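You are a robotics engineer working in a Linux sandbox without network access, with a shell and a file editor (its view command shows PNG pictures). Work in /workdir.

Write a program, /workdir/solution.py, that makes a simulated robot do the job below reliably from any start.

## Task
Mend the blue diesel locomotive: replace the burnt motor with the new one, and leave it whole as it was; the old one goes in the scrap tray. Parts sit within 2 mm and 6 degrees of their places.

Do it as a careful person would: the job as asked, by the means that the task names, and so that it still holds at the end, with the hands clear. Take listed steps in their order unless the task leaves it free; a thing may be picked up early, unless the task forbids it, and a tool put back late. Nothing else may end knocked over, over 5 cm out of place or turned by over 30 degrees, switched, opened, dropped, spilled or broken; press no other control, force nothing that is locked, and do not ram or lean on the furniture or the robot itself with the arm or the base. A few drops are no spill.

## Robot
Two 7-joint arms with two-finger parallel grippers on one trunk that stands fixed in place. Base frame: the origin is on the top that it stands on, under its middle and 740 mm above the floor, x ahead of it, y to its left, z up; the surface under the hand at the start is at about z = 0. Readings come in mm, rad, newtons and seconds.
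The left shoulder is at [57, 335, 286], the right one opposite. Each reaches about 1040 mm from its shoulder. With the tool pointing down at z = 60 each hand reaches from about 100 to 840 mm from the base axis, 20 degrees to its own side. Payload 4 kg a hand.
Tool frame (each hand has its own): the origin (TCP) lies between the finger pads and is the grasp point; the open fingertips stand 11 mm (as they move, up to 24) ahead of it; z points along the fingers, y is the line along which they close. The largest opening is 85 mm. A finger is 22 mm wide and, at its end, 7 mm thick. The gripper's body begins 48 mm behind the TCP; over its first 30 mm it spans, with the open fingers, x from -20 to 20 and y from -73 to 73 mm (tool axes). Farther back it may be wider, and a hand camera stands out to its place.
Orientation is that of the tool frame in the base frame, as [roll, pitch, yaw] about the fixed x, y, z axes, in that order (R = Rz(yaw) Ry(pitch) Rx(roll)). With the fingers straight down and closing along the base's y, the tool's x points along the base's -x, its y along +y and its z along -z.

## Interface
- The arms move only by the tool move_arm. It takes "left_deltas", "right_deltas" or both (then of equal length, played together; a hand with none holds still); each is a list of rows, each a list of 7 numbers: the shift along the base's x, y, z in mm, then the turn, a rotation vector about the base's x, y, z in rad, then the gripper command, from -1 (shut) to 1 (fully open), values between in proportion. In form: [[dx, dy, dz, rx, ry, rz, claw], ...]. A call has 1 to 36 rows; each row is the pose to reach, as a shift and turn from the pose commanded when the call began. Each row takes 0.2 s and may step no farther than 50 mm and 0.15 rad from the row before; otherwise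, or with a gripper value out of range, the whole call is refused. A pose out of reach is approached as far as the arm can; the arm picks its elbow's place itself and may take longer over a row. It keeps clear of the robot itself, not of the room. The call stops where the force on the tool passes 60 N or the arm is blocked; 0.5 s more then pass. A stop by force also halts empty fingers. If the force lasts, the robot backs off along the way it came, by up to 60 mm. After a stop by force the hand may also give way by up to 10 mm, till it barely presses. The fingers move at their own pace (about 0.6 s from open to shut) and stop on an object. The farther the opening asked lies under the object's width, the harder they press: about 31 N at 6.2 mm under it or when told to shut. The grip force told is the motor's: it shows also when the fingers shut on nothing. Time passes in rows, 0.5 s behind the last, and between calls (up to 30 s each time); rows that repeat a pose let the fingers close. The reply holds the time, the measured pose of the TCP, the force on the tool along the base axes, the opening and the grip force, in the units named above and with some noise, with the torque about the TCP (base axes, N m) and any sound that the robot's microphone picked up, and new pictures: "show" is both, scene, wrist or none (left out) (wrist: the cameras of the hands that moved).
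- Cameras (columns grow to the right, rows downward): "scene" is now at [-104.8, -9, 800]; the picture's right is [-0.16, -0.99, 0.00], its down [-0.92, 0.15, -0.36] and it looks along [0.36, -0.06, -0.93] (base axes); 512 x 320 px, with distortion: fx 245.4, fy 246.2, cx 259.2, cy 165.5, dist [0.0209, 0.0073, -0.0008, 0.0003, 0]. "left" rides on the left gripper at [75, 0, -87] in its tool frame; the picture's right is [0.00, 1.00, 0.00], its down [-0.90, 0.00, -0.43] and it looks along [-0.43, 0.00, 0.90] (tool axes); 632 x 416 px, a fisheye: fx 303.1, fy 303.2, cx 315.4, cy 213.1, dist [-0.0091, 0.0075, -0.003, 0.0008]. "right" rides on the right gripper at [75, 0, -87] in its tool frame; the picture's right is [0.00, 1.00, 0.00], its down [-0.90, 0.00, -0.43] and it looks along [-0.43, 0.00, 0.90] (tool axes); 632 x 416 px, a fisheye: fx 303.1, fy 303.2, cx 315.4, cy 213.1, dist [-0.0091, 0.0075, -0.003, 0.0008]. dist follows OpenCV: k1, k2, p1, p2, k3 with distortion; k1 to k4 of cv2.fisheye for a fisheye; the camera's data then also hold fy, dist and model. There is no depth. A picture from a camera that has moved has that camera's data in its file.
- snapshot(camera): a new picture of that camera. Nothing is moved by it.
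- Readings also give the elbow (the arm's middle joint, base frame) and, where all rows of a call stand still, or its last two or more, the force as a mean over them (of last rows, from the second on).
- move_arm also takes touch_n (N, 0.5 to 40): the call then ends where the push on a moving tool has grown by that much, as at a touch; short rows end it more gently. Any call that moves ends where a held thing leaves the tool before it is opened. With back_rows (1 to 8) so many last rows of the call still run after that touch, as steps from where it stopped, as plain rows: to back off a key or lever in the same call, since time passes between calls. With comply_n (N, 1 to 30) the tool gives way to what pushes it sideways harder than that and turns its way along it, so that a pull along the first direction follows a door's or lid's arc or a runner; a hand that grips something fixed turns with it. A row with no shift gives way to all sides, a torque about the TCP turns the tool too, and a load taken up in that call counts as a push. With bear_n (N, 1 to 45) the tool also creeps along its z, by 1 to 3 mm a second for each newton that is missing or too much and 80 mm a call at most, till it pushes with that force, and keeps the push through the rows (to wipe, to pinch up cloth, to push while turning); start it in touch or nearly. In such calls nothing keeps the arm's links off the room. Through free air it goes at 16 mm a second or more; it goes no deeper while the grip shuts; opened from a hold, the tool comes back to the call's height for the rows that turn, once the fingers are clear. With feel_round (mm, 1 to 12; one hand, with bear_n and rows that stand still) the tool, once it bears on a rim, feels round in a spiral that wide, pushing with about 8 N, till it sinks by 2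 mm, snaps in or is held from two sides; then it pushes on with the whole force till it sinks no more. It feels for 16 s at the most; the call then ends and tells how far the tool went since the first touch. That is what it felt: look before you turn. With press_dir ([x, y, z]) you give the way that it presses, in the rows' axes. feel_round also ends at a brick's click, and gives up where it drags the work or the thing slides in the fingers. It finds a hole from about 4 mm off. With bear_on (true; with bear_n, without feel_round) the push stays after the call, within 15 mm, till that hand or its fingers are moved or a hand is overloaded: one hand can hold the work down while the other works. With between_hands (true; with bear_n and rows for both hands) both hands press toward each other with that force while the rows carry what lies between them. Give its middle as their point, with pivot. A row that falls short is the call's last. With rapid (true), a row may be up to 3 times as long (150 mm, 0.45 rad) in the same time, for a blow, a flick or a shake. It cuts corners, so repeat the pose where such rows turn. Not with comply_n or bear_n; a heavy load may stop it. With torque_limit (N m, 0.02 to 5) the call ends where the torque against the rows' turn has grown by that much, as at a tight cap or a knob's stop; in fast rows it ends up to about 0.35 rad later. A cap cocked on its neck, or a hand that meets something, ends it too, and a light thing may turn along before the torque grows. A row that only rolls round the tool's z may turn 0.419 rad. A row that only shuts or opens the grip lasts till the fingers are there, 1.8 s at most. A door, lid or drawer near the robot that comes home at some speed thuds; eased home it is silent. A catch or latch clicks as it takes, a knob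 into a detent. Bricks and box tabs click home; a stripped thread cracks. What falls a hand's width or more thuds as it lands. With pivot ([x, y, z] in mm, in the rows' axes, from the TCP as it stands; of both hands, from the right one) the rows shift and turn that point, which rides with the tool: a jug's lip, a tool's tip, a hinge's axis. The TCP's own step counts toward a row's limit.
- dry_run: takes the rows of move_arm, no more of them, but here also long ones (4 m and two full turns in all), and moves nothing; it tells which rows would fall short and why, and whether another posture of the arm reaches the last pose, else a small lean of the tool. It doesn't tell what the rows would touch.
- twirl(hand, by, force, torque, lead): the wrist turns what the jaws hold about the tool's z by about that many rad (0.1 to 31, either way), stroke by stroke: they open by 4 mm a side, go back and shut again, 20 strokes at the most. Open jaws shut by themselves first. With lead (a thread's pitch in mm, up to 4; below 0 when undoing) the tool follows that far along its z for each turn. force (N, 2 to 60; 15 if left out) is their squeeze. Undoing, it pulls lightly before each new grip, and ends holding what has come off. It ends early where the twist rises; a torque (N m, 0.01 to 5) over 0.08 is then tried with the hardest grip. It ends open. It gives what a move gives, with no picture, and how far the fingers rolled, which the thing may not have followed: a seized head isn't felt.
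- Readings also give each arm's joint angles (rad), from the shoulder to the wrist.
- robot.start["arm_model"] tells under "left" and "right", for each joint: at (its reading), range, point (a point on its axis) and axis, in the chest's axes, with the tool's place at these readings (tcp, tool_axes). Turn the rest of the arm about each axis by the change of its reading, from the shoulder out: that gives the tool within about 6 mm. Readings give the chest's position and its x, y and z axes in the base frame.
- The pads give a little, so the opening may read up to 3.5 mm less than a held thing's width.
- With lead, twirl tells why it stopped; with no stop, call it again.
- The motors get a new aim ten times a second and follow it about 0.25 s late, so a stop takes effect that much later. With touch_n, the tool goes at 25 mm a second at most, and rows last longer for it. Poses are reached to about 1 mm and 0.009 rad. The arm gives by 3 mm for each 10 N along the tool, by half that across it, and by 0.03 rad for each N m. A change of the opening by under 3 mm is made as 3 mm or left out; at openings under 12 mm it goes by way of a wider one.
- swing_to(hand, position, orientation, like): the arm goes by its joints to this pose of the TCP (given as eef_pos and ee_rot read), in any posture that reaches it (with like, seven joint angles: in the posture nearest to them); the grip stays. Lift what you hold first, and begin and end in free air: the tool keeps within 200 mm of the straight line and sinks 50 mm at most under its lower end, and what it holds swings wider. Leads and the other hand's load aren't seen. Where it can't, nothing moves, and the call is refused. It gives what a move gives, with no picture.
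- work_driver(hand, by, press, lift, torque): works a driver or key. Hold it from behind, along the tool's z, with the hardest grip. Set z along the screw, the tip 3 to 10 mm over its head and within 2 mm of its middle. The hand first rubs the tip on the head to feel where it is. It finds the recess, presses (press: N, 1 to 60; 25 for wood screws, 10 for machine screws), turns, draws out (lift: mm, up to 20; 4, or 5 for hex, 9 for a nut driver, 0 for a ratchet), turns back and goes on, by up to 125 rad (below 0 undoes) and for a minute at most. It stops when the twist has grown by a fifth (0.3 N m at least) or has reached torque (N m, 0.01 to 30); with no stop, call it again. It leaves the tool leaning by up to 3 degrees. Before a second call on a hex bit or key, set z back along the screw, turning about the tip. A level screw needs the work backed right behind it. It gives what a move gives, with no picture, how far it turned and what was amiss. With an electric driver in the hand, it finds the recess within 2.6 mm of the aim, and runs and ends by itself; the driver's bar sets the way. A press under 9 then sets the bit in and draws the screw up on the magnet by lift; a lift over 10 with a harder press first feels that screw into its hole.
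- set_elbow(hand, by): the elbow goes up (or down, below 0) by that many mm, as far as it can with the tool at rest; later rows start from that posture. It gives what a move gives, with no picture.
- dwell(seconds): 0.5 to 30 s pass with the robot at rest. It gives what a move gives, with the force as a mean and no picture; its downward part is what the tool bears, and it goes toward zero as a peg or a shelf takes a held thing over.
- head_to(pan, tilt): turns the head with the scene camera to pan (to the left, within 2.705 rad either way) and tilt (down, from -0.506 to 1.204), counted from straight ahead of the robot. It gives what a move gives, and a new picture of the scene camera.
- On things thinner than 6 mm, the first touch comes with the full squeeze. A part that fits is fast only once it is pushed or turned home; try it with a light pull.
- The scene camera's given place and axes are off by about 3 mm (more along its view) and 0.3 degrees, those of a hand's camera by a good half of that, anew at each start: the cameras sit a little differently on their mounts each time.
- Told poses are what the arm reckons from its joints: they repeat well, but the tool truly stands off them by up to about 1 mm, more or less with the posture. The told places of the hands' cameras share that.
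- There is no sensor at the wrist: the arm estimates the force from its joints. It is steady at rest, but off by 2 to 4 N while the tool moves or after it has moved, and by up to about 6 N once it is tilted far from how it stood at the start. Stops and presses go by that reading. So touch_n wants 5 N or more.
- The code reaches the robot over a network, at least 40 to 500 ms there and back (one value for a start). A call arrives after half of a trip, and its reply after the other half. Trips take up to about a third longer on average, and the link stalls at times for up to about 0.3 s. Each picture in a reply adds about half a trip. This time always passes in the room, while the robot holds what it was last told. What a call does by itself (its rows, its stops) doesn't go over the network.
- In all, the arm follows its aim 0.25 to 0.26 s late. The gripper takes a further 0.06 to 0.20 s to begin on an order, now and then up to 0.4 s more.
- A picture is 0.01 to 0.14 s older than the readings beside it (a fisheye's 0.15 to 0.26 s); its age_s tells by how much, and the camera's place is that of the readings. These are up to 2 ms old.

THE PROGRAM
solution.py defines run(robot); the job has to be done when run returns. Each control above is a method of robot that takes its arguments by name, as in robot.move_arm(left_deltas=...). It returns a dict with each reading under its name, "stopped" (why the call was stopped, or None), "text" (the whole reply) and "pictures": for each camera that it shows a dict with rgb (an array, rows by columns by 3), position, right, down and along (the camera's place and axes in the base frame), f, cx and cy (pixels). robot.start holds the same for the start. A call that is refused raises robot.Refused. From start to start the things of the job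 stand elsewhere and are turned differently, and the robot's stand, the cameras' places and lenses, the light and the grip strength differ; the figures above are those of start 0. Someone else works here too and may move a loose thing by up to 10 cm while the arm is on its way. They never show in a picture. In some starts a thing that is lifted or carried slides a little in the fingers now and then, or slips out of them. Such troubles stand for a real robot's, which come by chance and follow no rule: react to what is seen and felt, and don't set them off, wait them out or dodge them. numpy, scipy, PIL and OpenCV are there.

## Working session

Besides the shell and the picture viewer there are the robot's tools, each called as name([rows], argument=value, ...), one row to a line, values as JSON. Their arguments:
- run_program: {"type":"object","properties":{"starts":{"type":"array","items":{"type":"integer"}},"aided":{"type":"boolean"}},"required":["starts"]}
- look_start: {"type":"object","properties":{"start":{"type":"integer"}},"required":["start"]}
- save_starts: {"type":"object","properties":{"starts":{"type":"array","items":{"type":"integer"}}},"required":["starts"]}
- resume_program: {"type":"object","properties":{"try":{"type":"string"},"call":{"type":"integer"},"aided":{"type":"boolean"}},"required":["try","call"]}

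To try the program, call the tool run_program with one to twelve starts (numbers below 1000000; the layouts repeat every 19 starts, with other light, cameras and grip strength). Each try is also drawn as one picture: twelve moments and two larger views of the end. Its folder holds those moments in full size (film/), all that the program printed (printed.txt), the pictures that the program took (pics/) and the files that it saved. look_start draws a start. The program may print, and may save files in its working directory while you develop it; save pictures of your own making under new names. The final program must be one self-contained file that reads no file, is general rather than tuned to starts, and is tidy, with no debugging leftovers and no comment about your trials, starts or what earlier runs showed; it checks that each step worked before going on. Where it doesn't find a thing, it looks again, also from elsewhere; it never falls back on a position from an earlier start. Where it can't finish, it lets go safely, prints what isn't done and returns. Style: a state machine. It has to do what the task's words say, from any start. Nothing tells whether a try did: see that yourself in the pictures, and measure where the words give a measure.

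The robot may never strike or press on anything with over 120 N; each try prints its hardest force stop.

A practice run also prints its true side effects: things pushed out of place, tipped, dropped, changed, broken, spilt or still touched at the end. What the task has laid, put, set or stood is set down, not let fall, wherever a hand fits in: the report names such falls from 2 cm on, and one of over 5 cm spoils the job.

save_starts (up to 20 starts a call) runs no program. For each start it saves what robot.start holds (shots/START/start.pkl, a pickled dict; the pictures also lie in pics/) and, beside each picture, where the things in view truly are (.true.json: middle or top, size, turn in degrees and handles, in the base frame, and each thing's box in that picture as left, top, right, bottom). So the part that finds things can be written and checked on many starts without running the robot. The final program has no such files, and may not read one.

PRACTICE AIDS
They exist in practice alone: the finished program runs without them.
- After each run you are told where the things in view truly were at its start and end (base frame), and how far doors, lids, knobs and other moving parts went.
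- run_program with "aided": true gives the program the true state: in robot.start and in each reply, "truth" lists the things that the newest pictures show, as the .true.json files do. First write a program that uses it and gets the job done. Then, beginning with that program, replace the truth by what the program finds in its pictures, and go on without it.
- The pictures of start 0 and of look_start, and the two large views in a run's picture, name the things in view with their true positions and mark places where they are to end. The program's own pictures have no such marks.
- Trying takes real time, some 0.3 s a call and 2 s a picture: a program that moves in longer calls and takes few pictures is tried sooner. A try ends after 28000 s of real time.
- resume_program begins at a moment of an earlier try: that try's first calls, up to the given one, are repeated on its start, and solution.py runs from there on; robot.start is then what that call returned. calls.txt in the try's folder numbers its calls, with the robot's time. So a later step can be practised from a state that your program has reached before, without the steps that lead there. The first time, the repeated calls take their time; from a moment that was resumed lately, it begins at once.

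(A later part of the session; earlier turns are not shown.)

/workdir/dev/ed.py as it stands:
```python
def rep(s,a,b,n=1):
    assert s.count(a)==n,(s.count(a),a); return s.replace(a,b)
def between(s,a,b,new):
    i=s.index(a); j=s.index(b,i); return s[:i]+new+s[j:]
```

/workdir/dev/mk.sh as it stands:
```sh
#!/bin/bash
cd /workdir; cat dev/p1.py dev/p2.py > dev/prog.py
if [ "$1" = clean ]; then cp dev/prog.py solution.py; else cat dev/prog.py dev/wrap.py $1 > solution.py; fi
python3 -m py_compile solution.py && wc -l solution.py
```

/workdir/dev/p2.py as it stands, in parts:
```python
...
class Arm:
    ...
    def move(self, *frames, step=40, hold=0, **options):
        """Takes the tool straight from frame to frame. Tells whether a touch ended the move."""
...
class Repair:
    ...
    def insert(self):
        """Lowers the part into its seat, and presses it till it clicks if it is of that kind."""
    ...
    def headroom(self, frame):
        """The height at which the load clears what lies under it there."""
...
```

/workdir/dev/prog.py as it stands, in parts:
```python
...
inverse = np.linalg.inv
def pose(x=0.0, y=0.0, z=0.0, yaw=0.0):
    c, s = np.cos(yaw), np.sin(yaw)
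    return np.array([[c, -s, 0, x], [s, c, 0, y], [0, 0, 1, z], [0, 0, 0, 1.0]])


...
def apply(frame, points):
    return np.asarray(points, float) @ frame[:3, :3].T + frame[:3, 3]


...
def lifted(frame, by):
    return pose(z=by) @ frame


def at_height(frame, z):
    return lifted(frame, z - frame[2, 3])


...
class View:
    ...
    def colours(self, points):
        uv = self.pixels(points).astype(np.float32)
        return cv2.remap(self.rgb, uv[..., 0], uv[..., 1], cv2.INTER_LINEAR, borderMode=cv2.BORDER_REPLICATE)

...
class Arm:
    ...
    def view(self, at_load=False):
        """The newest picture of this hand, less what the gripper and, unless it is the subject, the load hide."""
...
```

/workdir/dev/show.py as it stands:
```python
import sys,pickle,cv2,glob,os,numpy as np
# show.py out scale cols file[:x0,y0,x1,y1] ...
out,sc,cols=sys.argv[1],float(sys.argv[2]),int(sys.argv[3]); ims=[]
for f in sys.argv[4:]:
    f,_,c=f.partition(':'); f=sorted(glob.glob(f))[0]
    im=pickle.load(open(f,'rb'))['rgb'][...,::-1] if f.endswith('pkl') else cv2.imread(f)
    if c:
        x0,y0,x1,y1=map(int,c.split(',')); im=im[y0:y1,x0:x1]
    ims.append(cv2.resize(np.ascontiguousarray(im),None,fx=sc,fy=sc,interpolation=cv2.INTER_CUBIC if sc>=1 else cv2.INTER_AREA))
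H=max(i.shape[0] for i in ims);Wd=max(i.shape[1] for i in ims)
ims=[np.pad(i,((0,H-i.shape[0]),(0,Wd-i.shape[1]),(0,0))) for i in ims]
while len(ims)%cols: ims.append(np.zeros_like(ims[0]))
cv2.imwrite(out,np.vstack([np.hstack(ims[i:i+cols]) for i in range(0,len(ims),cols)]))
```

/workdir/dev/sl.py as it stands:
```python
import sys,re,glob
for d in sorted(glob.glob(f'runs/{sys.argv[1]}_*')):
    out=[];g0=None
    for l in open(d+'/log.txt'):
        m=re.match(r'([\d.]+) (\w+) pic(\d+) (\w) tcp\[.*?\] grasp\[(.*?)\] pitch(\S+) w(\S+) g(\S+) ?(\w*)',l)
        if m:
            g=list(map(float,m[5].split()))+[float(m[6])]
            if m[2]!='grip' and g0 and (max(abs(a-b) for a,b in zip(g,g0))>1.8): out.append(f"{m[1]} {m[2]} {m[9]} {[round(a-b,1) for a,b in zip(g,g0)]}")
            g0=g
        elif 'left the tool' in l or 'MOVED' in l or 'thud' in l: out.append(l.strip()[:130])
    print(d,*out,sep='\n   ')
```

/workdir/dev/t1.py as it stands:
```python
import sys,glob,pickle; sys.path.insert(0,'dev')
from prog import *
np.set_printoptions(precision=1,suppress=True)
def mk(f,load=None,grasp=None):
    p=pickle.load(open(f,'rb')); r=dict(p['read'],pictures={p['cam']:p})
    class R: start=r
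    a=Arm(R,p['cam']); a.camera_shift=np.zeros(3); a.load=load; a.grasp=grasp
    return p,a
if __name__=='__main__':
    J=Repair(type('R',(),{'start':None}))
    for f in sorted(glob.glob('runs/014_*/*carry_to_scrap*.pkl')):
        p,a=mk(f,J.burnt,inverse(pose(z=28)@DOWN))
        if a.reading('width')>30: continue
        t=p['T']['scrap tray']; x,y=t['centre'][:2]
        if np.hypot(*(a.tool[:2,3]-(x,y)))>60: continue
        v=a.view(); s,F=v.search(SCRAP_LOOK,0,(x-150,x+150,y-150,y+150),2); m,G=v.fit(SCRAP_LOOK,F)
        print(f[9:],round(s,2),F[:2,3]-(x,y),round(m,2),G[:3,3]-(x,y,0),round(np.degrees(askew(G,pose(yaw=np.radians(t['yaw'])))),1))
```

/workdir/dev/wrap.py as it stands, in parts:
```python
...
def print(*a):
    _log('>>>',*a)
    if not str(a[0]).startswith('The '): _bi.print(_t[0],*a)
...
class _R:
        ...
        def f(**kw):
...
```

```bash
cd /workdir && for d in runs/020_start*; do echo "== $d $(grep DROPS $d/log.txt | sed 's/np.float64//g' | cut -c1-150)"; grep -A8 'TEST DROP' $d/log.txt | grep -E 'TEST DROP|tcp|MOVED' | grep -v recover | grep -A1 'TEST DROP' | grep tcp | cut -c1-100; done; python3 - <<'E'
import glob,pickle
for s,n in [(0,'circuit board'),(3,'circuit board'),(6,'circuit board'),(8,'circuit board'),(10,'circuit board'),(1,'locomotive body'),(7,'locomotive body'),(9,'locomotive body'),(11,'locomotive body'),(13,'locomotive body')]:
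    fs=sorted(glob.glob(f'runs/020_start{s}/*.pkl'),key=lambda f:int(f.split('/')[-1].split('_')[0])); p=pickle.load(open(fs[-1],'rb')); print(s,len(fs),p['T'][n])
E
```

```text
== runs/020_start0 DROPS [('new', ('carry_to_seat',), 0.54, 0), ('circuit', ('carry_to_seat',), 0.79, 0), ('body', ('carry_to_seat',), 0.71, 0)]
129.7 carry_to_seat pic21 r tcp[255.  -57.   92.5]  chassis:err[-2.2 -0.2  0.  -0.5] 
241.6 carry_to_seat pic43 r tcp[236.2  16.6  89.9]  chassis:err[-1.5  0.1  0.1 -0.4] 
== runs/020_start1 DROPS [('body', ('carry_aside',), 0.36, 0), ('circuit', ('carry_aside',), 0.01, 0), ('burnt', ('carry_to_scrap',), 0.37, 0)]
36.2 carry_aside pic6 r tcp[260.9  81.   98.3]  
== runs/020_start10 DROPS [('burnt', ('carry_to_scrap',), 0.59, 0), ('circuit', ('carry_to_seat',), 0.76, 0), ('body', ('carry_to_seat',), 0.89, 0)]
83.3 carry_to_scrap pic16 r tcp[221.1 242.6  55.9]  
180.9 carry_to_seat pic34 r tcp[207.6  29.4  89.2]  chassis:err[ 2.7 -0.8 -0.1  0.1] 
== runs/020_start11 DROPS [('body', ('carry_aside',), 0.39, 0), ('circuit', ('carry_aside',), 0.33, 0), ('burnt', ('carry_to_scrap',), 0.57, 0)]
38.8 carry_aside pic6 r tcp[196.  -48.3  98.6]  
== runs/020_start13 DROPS [('body', ('carry_aside',), 0.04, 0), ('circuit', ('carry_to_seat',), 0.51, 0), ('body', ('carry_to_seat',), 0.79, 0)]
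38.9 carry_aside pic6 r tcp[202.6 -28.7 107.8]  
== runs/020_start3 DROPS [('new', ('carry_to_seat',), 0.82, 0), ('circuit', ('carry_to_seat',), 0.69, 0), ('body', ('carry_to_seat',), 0.51, 0)]
157.4 carry_to_seat pic26 r tcp[260.7 -77.6  92. ]  chassis:err[ 0.8 -0.6  0.   0. ] 
245.1 carry_to_seat pic42 r tcp[260.  -77.5  89.6]  chassis:err[-0.  -0.3 -0.4 -0.2] 
== runs/020_start4 DROPS [('burnt', ('carry_to_scrap',), 0.78, 0), ('new', ('carry_to_seat',), 0.41, 0), ('circuit', ('carry_to_seat',), 0.46, 0)]
87.5 carry_to_scrap pic16 r tcp[281.8 244.8  57. ]  
131.8 carry_to_seat pic26 r tcp[322.3 -83.1  62. ]  chassis:err[ 0.6 -0.   0.   0.1] 
198.1 carry_to_seat pic42 r tcp[ 285.6 -166.8   89.2]  chassis:err[-0.7  0.   0.8  0. ] 
== runs/020_start5 DROPS [('body', ('carry_aside',), 0.09, 0), ('new', ('carry_to_seat',), 0.66, 0), ('body', ('carry_to_seat',), 0.56, 0)]
37.8 carry_aside pic6 r tcp[239.    4.1 113.8]  
151.4 carry_to_seat pic27 l tcp[220.5  26.3  91.8]  chassis:err[-0.8 -0.8  0.   0.5] 
305.0 carry_to_seat pic59 l tcp[221.1  21.  108.1]  chassis:err[ 2.2 -0.1 -1.   0.4] 
== runs/020_start6 DROPS [('new', ('carry_to_seat',), 0.5, 0), ('circuit', ('carry_to_seat',), 0.75, 0), ('body', ('carry_to_seat',), 0.42, 0)]
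130.4 carry_to_seat pic21 r tcp[256.4 -72.9  91.1]  chassis:err[-0.8  0.   0.  -0.8] 
250.9 carry_to_seat pic43 r tcp[235.2   5.   90.2]  chassis:err[-1.7  0.3 -0.4 -0.7] 
== runs/020_start7 DROPS [('body', ('carry_aside',), 0.27, 0), ('circuit', ('carry_to_seat',), 0.6, 0), ('body', ('carry_to_seat',), 0.45, 0)]
38.2 carry_aside pic6 r tcp[250.2  -7.3 107.2]  
== runs/020_start8 DROPS [('circuit', ('carry_aside',), 0.13, 0), ('burnt', ('carry_to_scrap',), 0.21, 0), ('new', ('carry_to_seat',), 0.09, 0)]
71.5 carry_aside pic11 r tcp[180.8 -74.3  89.4]  
== runs/020_start9 DROPS [('body', ('carry_aside',), 0.26, 0), ('burnt', ('carry_to_scrap',), 0.32, 0), ('body', ('carry_to_seat',), 0.5, 0)]
37.1 carry_aside pic6 r tcp[323.5 -41.7 107.1]  
102.6 carry_to_scrap pic21 r tcp[344.6 146.6  57.1]  
205.9 carry_to_seat pic43 r tcp[302. -34. 109.]  chassis:err[ 0.2  0.1 -0.7 -0.1] 
0 52 {'name': 'circuit board', 'centre': [191.0, 60.0, 9.0], 'size': [102.0, 24.0, 10.0], 'yaw': -160.0, 'tilt': 115, 'foot_top_z': [-4.0, 22.0]}
3 53 {'name': 'circuit board', 'centre': [322.0, -41.0, 9.0], 'size': [102.0, 24.0, 10.0], 'yaw': -93.0, 'tilt': 115, 'foot_top_z': [-4.0, 22.0]}
6 54 {'name': 'circuit board', 'centre': [199.0, 42.0, 5.0], 'size': [102.0, 24.0, 10.0], 'yaw': -97.0, 'tilt': 180, 'foot_top_z': [0.0, 10.0]}
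8 22 {'name': 'circuit board', 'centre': [186.0, -79.0, 5.0], 'size': [102.0, 24.0, 10.0], 'yaw': -107.0, 'tilt': 180, 'foot_top_z': [0.0, 10.0]}
10 45 {'name': 'circuit board', 'centre': [142.0, 63.0, 5.0], 'size': [102.0, 24.0, 10.0], 'yaw': -126.0, 'tilt': 180, 'foot_top_z': [0.0, 10.0]}
1 17 {'name': 'locomotive body', 'centre': [276.0, 96.0, 18.0], 'size': [214.0, 35.0, 36.0], 'yaw': -35.0, 'tilt': 179, 'foot_top_z': [0.0, 36.0]}
7 17 {'name': 'locomotive body', 'centre': [218.0, -3.0, 18.0], 'size': [214.0, 35.0, 36.0], 'yaw': -102.0, 'tilt': 179, 'foot_top_z': [0.0, 36.0]}
9 54 {'name': 'locomotive body', 'centre': [364.0, -100.0, 18.0], 'size': [214.0, 35.0, 36.0], 'yaw': -144.0, 'tilt': 179, 'foot_top_z': [0.0, 36.0]}
11 34 {'name': 'locomotive body', 'centre': [161.0, -63.0, 18.0], 'size': [214.0, 35.0, 36.0], 'yaw': -66.0, 'tilt': 90, 'foot_top_z': [0.0, 35.0]}
13 17 {'name': 'locomotive body', 'centre': [133.0, -36.0, 18.0], 'size': [214.0, 35.0, 36.0], 'yaw': -44.0, 'tilt': 179, 'foot_top_z': [0.0, 36.0]}
```

```bash
cd /workdir && grep -l 'left the tool' runs/*/log.txt runs/*/printed.txt 2>/dev/null | grep -v 020_ | head; cat > dev/e21.py <<'E'
import sys; sys.path.insert(0,'dev')
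from ed import *
s=open('dev/p2.py').read()
s=between(s,"        height = max(self.headroom(seat)","        above = lifted(seat, (61",'''        height = max(self.headroom(seat), self.headroom(arm.carried))
        arm.move(*(at_height(frame, height) @ inverse(arm.grasp) for frame in (arm.carried, seat)), step=20)
''')
open('dev/p2.py','w').write(s)
E
python3 dev/e21.py; dev/mk.sh; python3 dev/show.py /tmp/a.png 0.8 3 'runs/020_start0/44_*' 'runs/020_start6/44_*' 'runs/020_start8/12_*' 'runs/020_start1/07_*' 'runs/020_start7/07_*' 'runs/020_start11/07_*'
```

```text
runs/010_start12/log.txt
runs/010_start2/log.txt
runs/012_start2/log.txt
runs/019_start34/log.txt
runs/019_start35/log.txt
1217 solution.py
```

View /tmp/a.png

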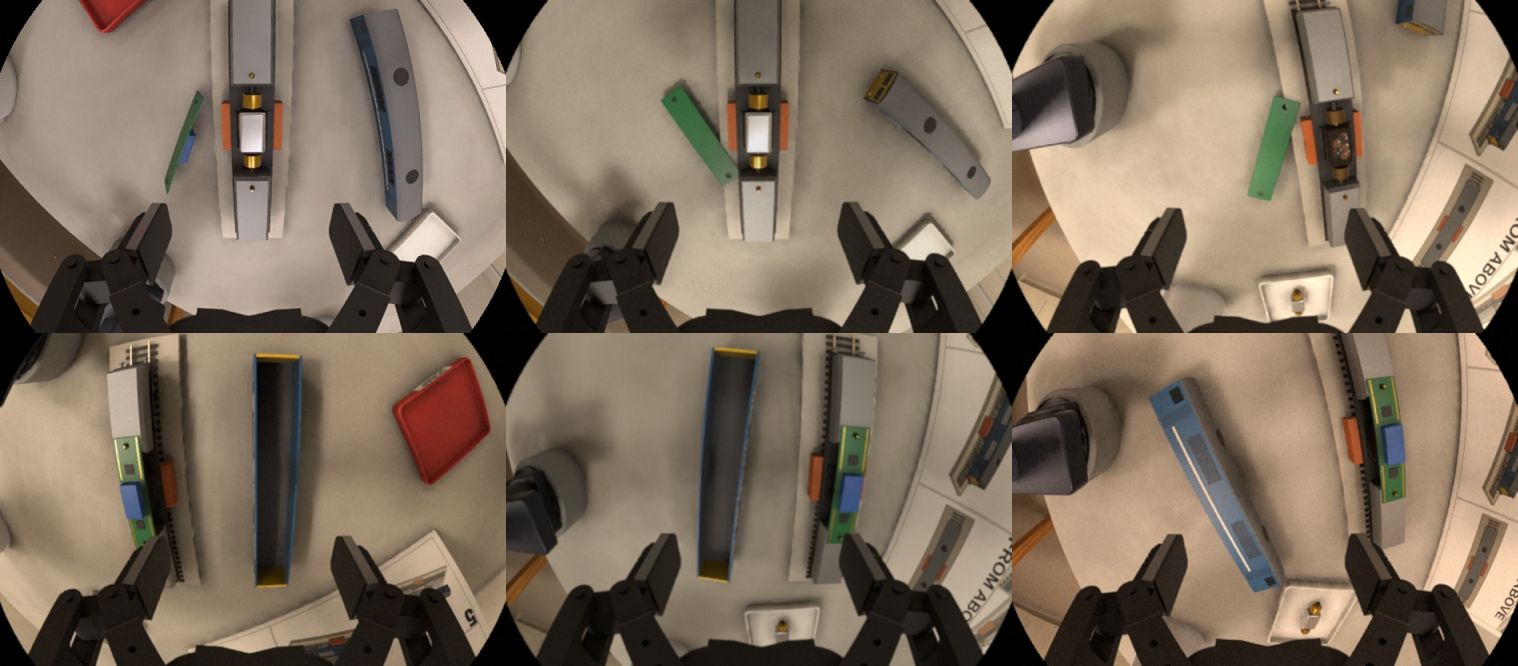

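```bash
cd /workdir && for d in 010_start12 010_start2; do grep -B3 -A4 'left the tool' runs/$d/log.txt | cut -c1-200; echo; done; for r in 010 014; do python3 dev/sl.py $r | grep -v MOVED | tr '\n' ' ' | cut -c1-1500; echo; done
```

```text
right parked [-0.885, 0.133, 0.176, 1.913, -0.026, 1.1, 1.674]
left gripped new motor 114.3 20.0 33.6 [-0.4, 0.0, 0.5] elbow [276.9, 54.0, 518.7] [0.923, 0.995, -0.695, 1.443, 0.71, 0.965, -0.211]
!! IN HAND newmo_lift 118.2 [-0.3 -0.5 21.6] -> [  1.6 -11.2  83.4] {'name': 'new motor', 'centre': [222.0, -200.0, 12.0], 'size': [71.0, 20.0, 16.0], 'yaw': -173.0, 'tilt': 180, 'foot_top_z': [4.0, 2
   newmo_lift 118.2 ['stopped in row 6 (left hand): the held thing left the tool; the commanded pose is now the measured one']
LOST {'name': 'new motor', 'centre': [222.0, -200.0, 12.0], 'size': [71.0, 20.0, 16.0], 'yaw': -173.0, 'tilt': 180, 'foot_top_z': [4.0, 20.0]}
TILTED {'name': 'new motor', 'centre': [222.0, -200.0, 12.0], 'size': [71.0, 20.0, 16.0], 'yaw': -173.0, 'tilt': 180, 'foot_top_z': [4.0, 20.0]}

right gripped new motor 95.2 20.0 41.0 [0.9, 0.4, 0.4] elbow [267.0, -433.9, 637.0] [-0.44, 0.59, -0.548, 2.456, 1.077, 0.337, 0.696]
!! IN HAND newmo_lift 99.0 [-0.1  0.9 21. ] -> [ -4.3 -34.7  83.8] {'name': 'new motor', 'centre': [283.0, -348.0, 12.0], 'size': [71.0, 20.0, 16.0], 'yaw': -91.0, 'tilt': 180, 'foot_top_z': [4.0, 20.
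!! MOVED newmo_lift 99.0 [316.0, -337.0, 8.0] -78.0 -> {'name': 'spares tray', 'centre': [308.0, -338.0, 8.0], 'size': [130.0, 100.0, 16.0], 'yaw': -79.0, 'tilt': 0, 'foot_top_z': [0.0, 16.0]} tcp [ 3
   newmo_lift 99.0 ['stopped in row 5 (right hand): the held thing left the tool; the commanded pose is now the measured one']
LOST {'name': 'new motor', 'centre': [283.0, -348.0, 12.0], 'size': [71.0, 20.0, 16.0], 'yaw': -91.0, 'tilt': 180, 'foot_top_z': [4.0, 20.0]}
right parked [-2.072, 0.522, -1.471, 1.88, 0.539, 1.251, 1.033]
TILTED {'name': 'new motor', 'centre': [283.0, -348.0, 12.0], 'size': [71.0, 20.0, 16.0], 'yaw': -91.0, 'tilt': 180, 'foot_top_z': [4.0, 20.0]}
   end 117.1 ['left hand out of reach, approached as far as the arm can: row 4 (row 4: joint 4 at its end (1 is at the shoulder); short by 38.0 mm and 0.0 rad)']

runs/010_start1 runs/010_start10 runs/010_start11 runs/010_start12    newmo_lift 118.2 ['stopped in row 6 (left hand): the held thing left the tool; the commanded pose is now the measured one'] runs/010_start13 runs/010_start14 runs/010_start2    newmo_lift 99.0 ['stopped in row 5 (right hand): the held thing left the tool; the commanded pose is now the measured one'] runs/010_start3 runs/010_start4 runs/010_start5 runs/010_start6 runs/010_start9 

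runs/014_start15 runs/014_start16 runs/014_start17 runs/014_start18 runs/014_start19 runs/014_start22 runs/014_start23 runs/014_start24    129.5 lift burnt [0.1, 0.1, 7.5, -0.3]    217.5 lift body [0.1, -0.2, 9.5, 0.2] runs/014_start25 runs/014_start29    164.9 carry_to_seat new [-1.3, -0.6, 6.5, -0.5] runs/014_start31    45.5 lift body [-0.1, 2.1, -0.3, 0.0] runs/014_start32    174.8 carry_to_seat new [-0.8, -0.2, 2.8, -0.4] 
```

```bash
cd /workdir && for s in 0 3 4 5 6; do echo == $s; grep -E "TILT|'name': 'new motor'|topple|drag_clear|Setback" runs/020_start$s/log.txt | grep -v -E 'circuit|body' | cut -c1-200; done; ls runs/012_start2/*.pkl | xargs -n1 basename | tr '\n' ' '
```

```text
== 0
>>> Setback: the new motor slipped out of the fingers.
167.0 find pic29 r tcp[246.8 -89.7 130. ] new motor:err[-2.2 -0.3  0.1 -0.3] TILT180 
175.3 grip pic30 r tcp[246.2 -90.4  26.9] grasp[ 0.4  0.  26.9] pitch0.2 w20.0 g17.5 new motor:err[-2.5 -0.2  0.  -0.5] TILT180 
179.1 lift pic31 r tcp[246.  -90.4  66.9] grasp[-0.3  0.1 26.9] pitch-0.1 w20.0 g16.9 new motor:err[-2.3  0.4 -0.   0.1] TILT180 DETOUR
181.6 carry_aside pic32 r tcp[ 238.2 -135.3   66.5] grasp[-0.3  0.1 26.9] pitch-0.1 w20.0 g17.6 new motor:err[-2.2  0.4  0.6  0.2] TILT179 DETOUR
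192.5 check pic33 r tcp[ 236.4 -136.5  105.2] {'name': 'new motor', 'centre': [235.0, -138.0, 8.0], 'size': [71.0, 20.0, 16.0], 'yaw': -131.0, 'tilt': 180, 'foot_top_z': [0.0, 16.0]} 
194.4 find pic34 r tcp[ 237.2 -135.8  129.9] new motor:err[-2.9  0.1 -0.7  0.1] TILT180 
200.6 grip pic35 r tcp[ 236.9 -136.7   28.2] grasp[ 0.1  0.  28.2] pitch-0.1 w20.0 g17.5 new motor:err[-1.6 -0.2 -0.   0.1] TILT180 
204.2 lift pic36 r tcp[ 237.  -136.7   56.2] grasp[ 0.4 -0.  28.2] pitch-0.2 w20.0 g17.3 new motor:err[-2.  -0.1 -0.   0.1] TILT180 
207.6 carry_to_seat pic37 r tcp[236.8  17.2  91.5] grasp[ 0.3 -0.  28.2] pitch-0.3 w20.0 g17.9 new motor:err[-1.7 -0.1  0.3 -0.3] TILT180 chassis:err[-2.  -0.2 -0.1 -0.4] 
216.2 insert pic38 r tcp[252.5  32.3  57.7] grasp[ 0.1 -0.2 28.2] pitch-0.3 w20.0 g17.7 new motor:err[-2.1 -0.2  0.5 -0.4] TILT180 
222.1 check pic39 r tcp[252.5  32.9 104.7] {'name': 'new motor', 'centre': [251.0, 31.0, 37.0], 'size': [71.0, 20.0, 16.0], 'yaw': -134.0, 'tilt': 180, 'foot_top_z': [29.0, 45.0]} 
== 3
137.1 check pic22 r tcp[ 364.8 -280.1  105.4] {'name': 'new motor', 'centre': [365.0, -281.0, 8.0], 'size': [71.0, 20.0, 16.0], 'yaw': -74.0, 'tilt': 0, 'foot_top_z': [0.0, 16.0]} 
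>>> Setback: the new motor slipped out of the fingers.
191.4 check pic32 r tcp[412.9 256.9 105.2] {'name': 'new motor', 'centre': [414.0, 256.0, 8.0], 'size': [71.0, 20.0, 16.0], 'yaw': -167.0, 'tilt': 0, 'foot_top_z': [0.0, 16.0]} 
226.3 check pic38 r tcp[266.4 -55.8 104.9] {'name': 'new motor', 'centre': [266.0, -56.0, 37.0], 'size': [71.0, 20.0, 16.0], 'yaw': -104.0, 'tilt': 0, 'foot_top_z': [29.0, 45.0]} 
== 4
>>> Setback: the burnt motor slipped out of the fingers.
92.9 find pic18 r tcp[304.3 208.2 130. ] burnt motor:err[ 3.  -0.5  5.1  0.2] TILT14 
101.6 grip pic19 r tcp[305.8 199.9  40.7] grasp[ 0.1  0.  32.8] pitch-0.2 w20.0 g19.9 burnt motor:err[3.1 0.4 6.9 0.5] TILT13 
104.4 lift pic20 r tcp[305.6 199.7  72.6] grasp[ 0.1  0.  32.8] pitch-0.2 w20.0 g20.0 burnt motor:err[3.3 0.2 6.8 0.5] TILT13 
106.3 carry_to_scrap pic21 r tcp[281.3 245.4  72.5] grasp[ 0.1  0.  32.8] pitch-0.2 w20.0 g20.4 burnt motor:err[2.6 0.7 6.7 0.3] TILT13 
>>> Setback: the new motor slipped out of the fingers.
157.5 check pic32 r tcp[ 341.3 -120.   104.2] {'name': 'new motor', 'centre': [341.0, -120.0, 8.0], 'size': [71.0, 20.0, 16.0], 'yaw': -98.0, 'tilt': 0, 'foot_top_z': [0.0, 16.0]} 
181.2 check pic38 r tcp[269.9   7.8 105.4] {'name': 'new motor', 'centre': [269.0, 8.0, 37.0], 'size': [71.0, 20.0, 16.0], 'yaw': -99.0, 'tilt': 0, 'foot_top_z': [29.0, 45.0]} 
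== 5
>>> Setback: the new motor slipped out of the fingers.
228.8 check pic43 l tcp[165.5  87.7 104.5] {'name': 'new motor', 'centre': [167.0, 90.0, 8.0], 'size': [71.0, 20.0, 16.0], 'yaw': -120.0, 'tilt': 0, 'foot_top_z': [0.0, 16.0]} 
256.6 check pic49 l tcp[273.3   5.  104.1] {'name': 'new motor', 'centre': [273.0, 8.0, 37.0], 'size': [71.0, 20.0, 16.0], 'yaw': -84.0, 'tilt': 0, 'foot_top_z': [29.0, 45.0]} 
== 6
>>> Setback: the new motor slipped out of the fingers.
173.1 find pic29 r tcp[ 246.5 -129.7  130. ] new motor:err[-6.3 -0.7  7.1 -0.6] TILT180 
183.9 grip pic30 r tcp[ 248.4 -129.3   27.5] grasp[-0.2  0.  25.4] pitch0.2 w20.1 g17.6 new motor:err[-2.8  0.1  2.1 -0.2] TILT180 
187.6 lift pic31 r tcp[ 248.  -129.3   65. ] grasp[-1.2 -0.1 28.3] pitch-0.3 w20.1 g18.1 new motor:err[-2.3  0.4 -0.3 -0.4] TILT180 DETOUR
190.1 carry_aside pic32 r tcp[ 294.3 -126.8   68.3] grasp[-1.2 -0.1 28.3] pitch-0.3 w20.1 g18.1 new motor:err[-2.6  0.2  0.  -0.3] TILT179 DETOUR
200.5 check pic33 r tcp[ 293.2 -127.7  105.2] {'name': 'new motor', 'centre': [291.0, -129.0, 8.0], 'size': [71.0, 20.0, 16.0], 'yaw': -140.0, 'tilt': 180, 'foot_top_z': [0.0, 16.0]} 
202.4 find pic34 r tcp[ 292.7 -127.7  130.1] new motor:err[-2.4 -0.1 -0.8 -0.1] TILT180 
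208.9 grip pic35 r tcp[ 292.1 -128.2   28.1] grasp[ 0.1  0.  28.1] pitch0.0 w20.1 g17.6 new motor:err[-1.5  0.2 -0.  -0.3] TILT180 
212.3 lift pic36 r tcp[ 292.9 -128.4   56.5] grasp[ 0.7  0.1 28.1] pitch-0.1 w20.1 g17.5 new motor:err[-1.8  0.3  0.4 -0.5] TILT180 
215.7 carry_to_seat pic37 r tcp[233.3   4.2  90.6] grasp[ 0.8 -0.2 28.1] pitch-0.2 w20.1 g17.6 new motor:err[-2.6 -0.   0.5  0.1] TILT180 chassis:err[-2.   0.5 -0.1 -0.8] 
226.7 insert pic38 r tcp[249.4  21.9  57.4] grasp[ 0.8 -0.1 28.1] pitch-0.2 w20.1 g17.0 new motor:err[-2.3  0.5  0.3 -0.5] TILT180 
233.1 check pic39 r tcp[250.6  22.4 105.2] {'name': 'new motor', 'centre': [248.0, 21.0, 37.0], 'size': [71.0, 20.0, 16.0], 'yaw': -129.0, 'tilt': 180, 'foot_top_z': [29.0, 45.0]} 
01_survey_body.pkl 02_find_body.pkl 03_grip_body.pkl 04_lift_body.pkl 05_carry_aside_body.pkl 06_check_body.pkl 07_find_circuit.pkl 08_grip_circuit.pkl 09_lift_circuit.pkl 10_carry_aside_circuit.pkl 11_check_circuit.pkl 12_find_burnt.pkl 13_grip_burnt.pkl 14_lift_burnt.pkl 15_carry_to_scrap_burnt.pkl 16_find_burnt.pkl 17_find_burnt.pkl 18_find_burnt.pkl 19_grip_burnt.pkl 20_find_burnt.pkl 21_grip_burnt.pkl 22_find_burnt.pkl 23_grip_burnt.pkl 24_find_burnt.pkl 25_grip_burnt.pkl 26_find_burnt.pkl 27_grip_burnt.pkl 28_find_burnt.pkl 29_grip_burnt.pkl 30_find_burnt.pkl 31_grip_burnt.pkl 
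```

```bash
cd /workdir && ls runs/020_start0/{19,20,30,31,35,36}_* ; python3 dev/show.py /tmp/a.png 3 4 'runs/020_start0/19_*:250,110,380,300' 'runs/020_start0/35_*:250,110,380,300' 'runs/020_start0/20_*:250,160,380,350' 'runs/020_start0/36_*:250,160,380,350'
```

```text
runs/020_start0/19_grip_new.pkl
runs/020_start0/20_lift_new.pkl
runs/020_start0/30_grip_new.pkl
runs/020_start0/31_lift_new.pkl
runs/020_start0/35_grip_new.pkl
runs/020_start0/36_lift_new.pkl
```

View /tmp/a.png

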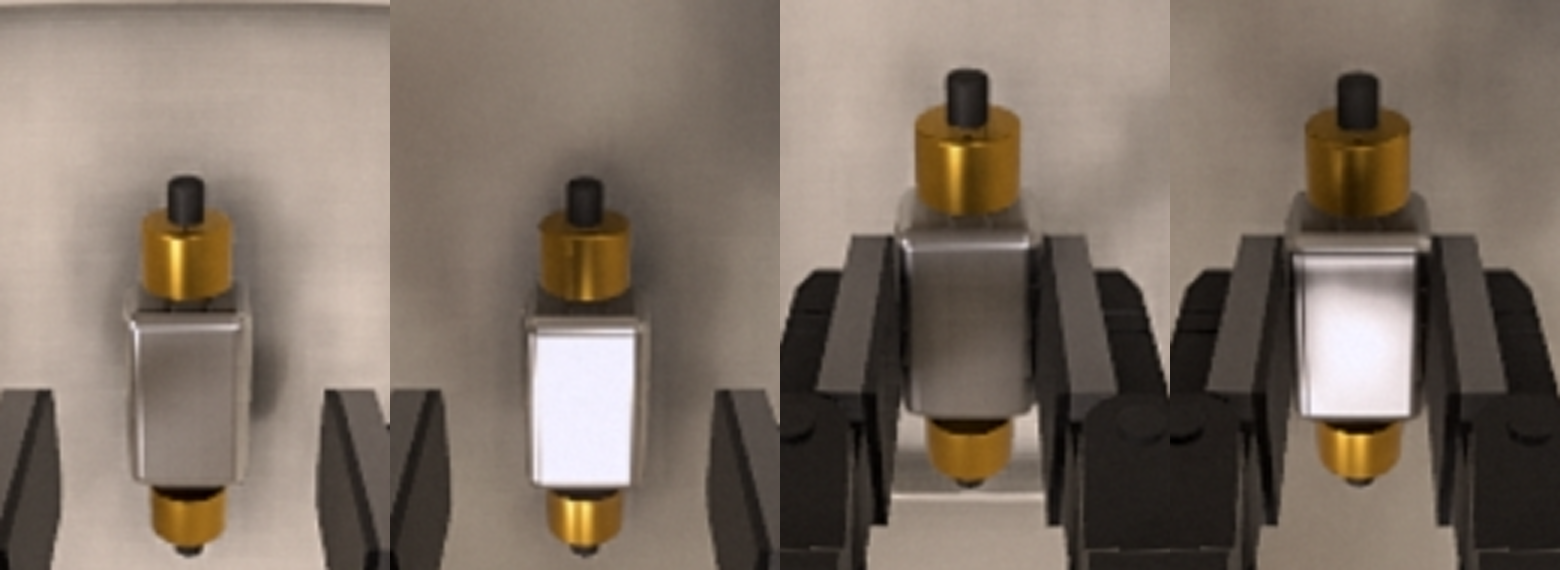

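```bash
cd /workdir && ls runs/010_start6/*.pkl | xargs -n1 basename | tr '\n' ' '; python3 - <<'E'
import sys,glob,pickle; sys.path.insert(0,'dev')
from t1 import *
for f in sorted(glob.glob('runs/020_start[0346]/*_new.pkl')):
    p=pickle.load(open(f,'rb'))
    if p['cam']=='scene' or not any(k in f for k in('check','grip')): continue
    t=p['T']['new motor']; v=mk(f)[1].view()
    G=pose(*t['centre'][:2],t['foot_top_z'][0],np.radians(t['yaw']))
    c=v.colours(apply(G,[[(x,0,16) for x in(-8,0,8)]])).mean((0,1))
    print(f[9:],t['centre'],t['yaw'],t['tilt'],c.round(2).tolist())
E
```

```text
01_survey.pkl 02_over.pkl 03_locobo_far.pkl 04_locobo_near.pkl 05_locobo_grip.pkl 06_locobo_lift.pkl 07_locobo_carried.pkl 08_locobo_placed.pkl 09_circbo_far.pkl 10_circbo_near.pkl 11_circbo_grip.pkl 12_circbo_lift.pkl 13_circbo_carried.pkl 14_circbo_placed.pkl 15_burnmo_far.pkl 16_burnmo_near.pkl 17_burnmo_grip.pkl 18_burnmo_lift.pkl 19_burnmo_carried.pkl 20_burnmo_placed.pkl 21_newmo_far.pkl 22_newmo_near.pkl 23_newmo_grip.pkl 24_newmo_lift.pkl 25_newmo_carried.pkl 26_newmo_above.pkl 27_newmo_placed.pkl 28_circbo_far.pkl 29_circbo_near.pkl 30_circbo_grip.pkl 31_circbo_lift.pkl 32_circbo_carried.pkl 33_circbo_above.pkl 34_circbo_placed.pkl 35_locobo_far.pkl 36_locobo_near.pkl 37_locobo_grip.pkl 38_locobo_lift.pkl 39_locobo_carried.pkl 40_locobo_above.pkl 41_locobo_placed.pkl 42_end.pkl start0/19_grip_new.pkl [312.0, -281.0, 12.0] -76.0 0 [0.7900000214576721, 0.7799999713897705, 0.7900000214576721]
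start0/30_grip_new.pkl [246.0, -92.0, 8.0] -131.0 180 [1.409999966621399, 1.5399999618530273, 1.7899999618530273]
start0/33_check_new.pkl [235.0, -138.0, 8.0] -131.0 180 [1.340000033378601, 1.440000057220459, 1.6299999952316284]
start0/35_grip_new.pkl [235.0, -138.0, 8.0] -131.0 180 [1.409999966621399, 1.5399999618530273, 1.7899999618530273]
start0/39_check_new.pkl [251.0, 31.0, 37.0] -134.0 180 [1.4199999570846558, 1.5499999523162842, 1.7999999523162842]
start3/19_grip_new.pkl [268.0, -347.0, 12.0] -74.0 0 [0.5799999833106995, 0.5699999928474426, 0.5899999737739563]
start3/22_check_new.pkl [365.0, -281.0, 8.0] -74.0 0 [0.8700000047683716, 0.8899999856948853, 0.9200000166893005]
start3/24_grip_new.pkl [365.0, -281.0, 8.0] -74.0 0 [0.7900000214576721, 0.7799999713897705, 0.7799999713897705]
start3/29_grip_new.pkl [325.0, -103.0, 8.0] -166.0 0 [0.9599999785423279, 0.9800000190734863, 1.0399999618530273]
start3/32_check_new.pkl [414.0, 256.0, 8.0] -167.0 0 [0.8299999833106995, 0.8399999737739563, 0.8700000047683716]
start3/34_grip_new.pkl [414.0, 256.0, 8.0] -167.0 0 [0.9900000095367432, 1.0, 1.059999942779541]
start3/38_check_new.pkl [266.0, -56.0, 37.0] -104.0 0 [1.6100000143051147, 1.649999976158142, 1.9199999570846558]
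start4/24_grip_new.pkl [311.0, -250.0, 12.0] -93.0 0 [1.2400000095367432, 1.2699999809265137, 1.3799999952316284]
start4/29_grip_new.pkl [316.0, -124.0, 8.0] -99.0 0 [0.9700000286102295, 0.9900000095367432, 1.0399999618530273]
start4/32_check_new.pkl [341.0, -120.0, 8.0] -98.0 0 [0.9900000095367432, 1.0, 1.0499999523162842]
start4/34_grip_new.pkl [341.0, -120.0, 8.0] -98.0 0 [0.9100000262260437, 0.9300000071525574, 0.9700000286102295]
start4/38_check_new.pkl [269.0, 8.0, 37.0] -99.0 0 [1.5700000524520874, 1.7300000190734863, 1.899999976158142]
start6/19_grip_new.pkl [318.0, -287.0, 12.0] -76.0 0 [0.8600000143051147, 0.8700000047683716, 0.8899999856948853]
start6/30_grip_new.pkl [245.0, -132.0, 8.0] -140.0 180 [1.3600000143051147, 1.4700000286102295, 1.7100000381469727]
start6/33_check_new.pkl [291.0, -129.0, 8.0] -140.0 180 [1.2799999713897705, 1.340000033378601, 1.4700000286102295]
start6/35_grip_new.pkl [291.0, -129.0, 8.0] -140.0 180 [1.4199999570846558, 1.5199999809265137, 1.690000057220459]
start6/39_check_new.pkl [248.0, 21.0, 37.0] -129.0 180 [1.3899999856948853, 1.5099999904632568, 1.7899999618530273]
```

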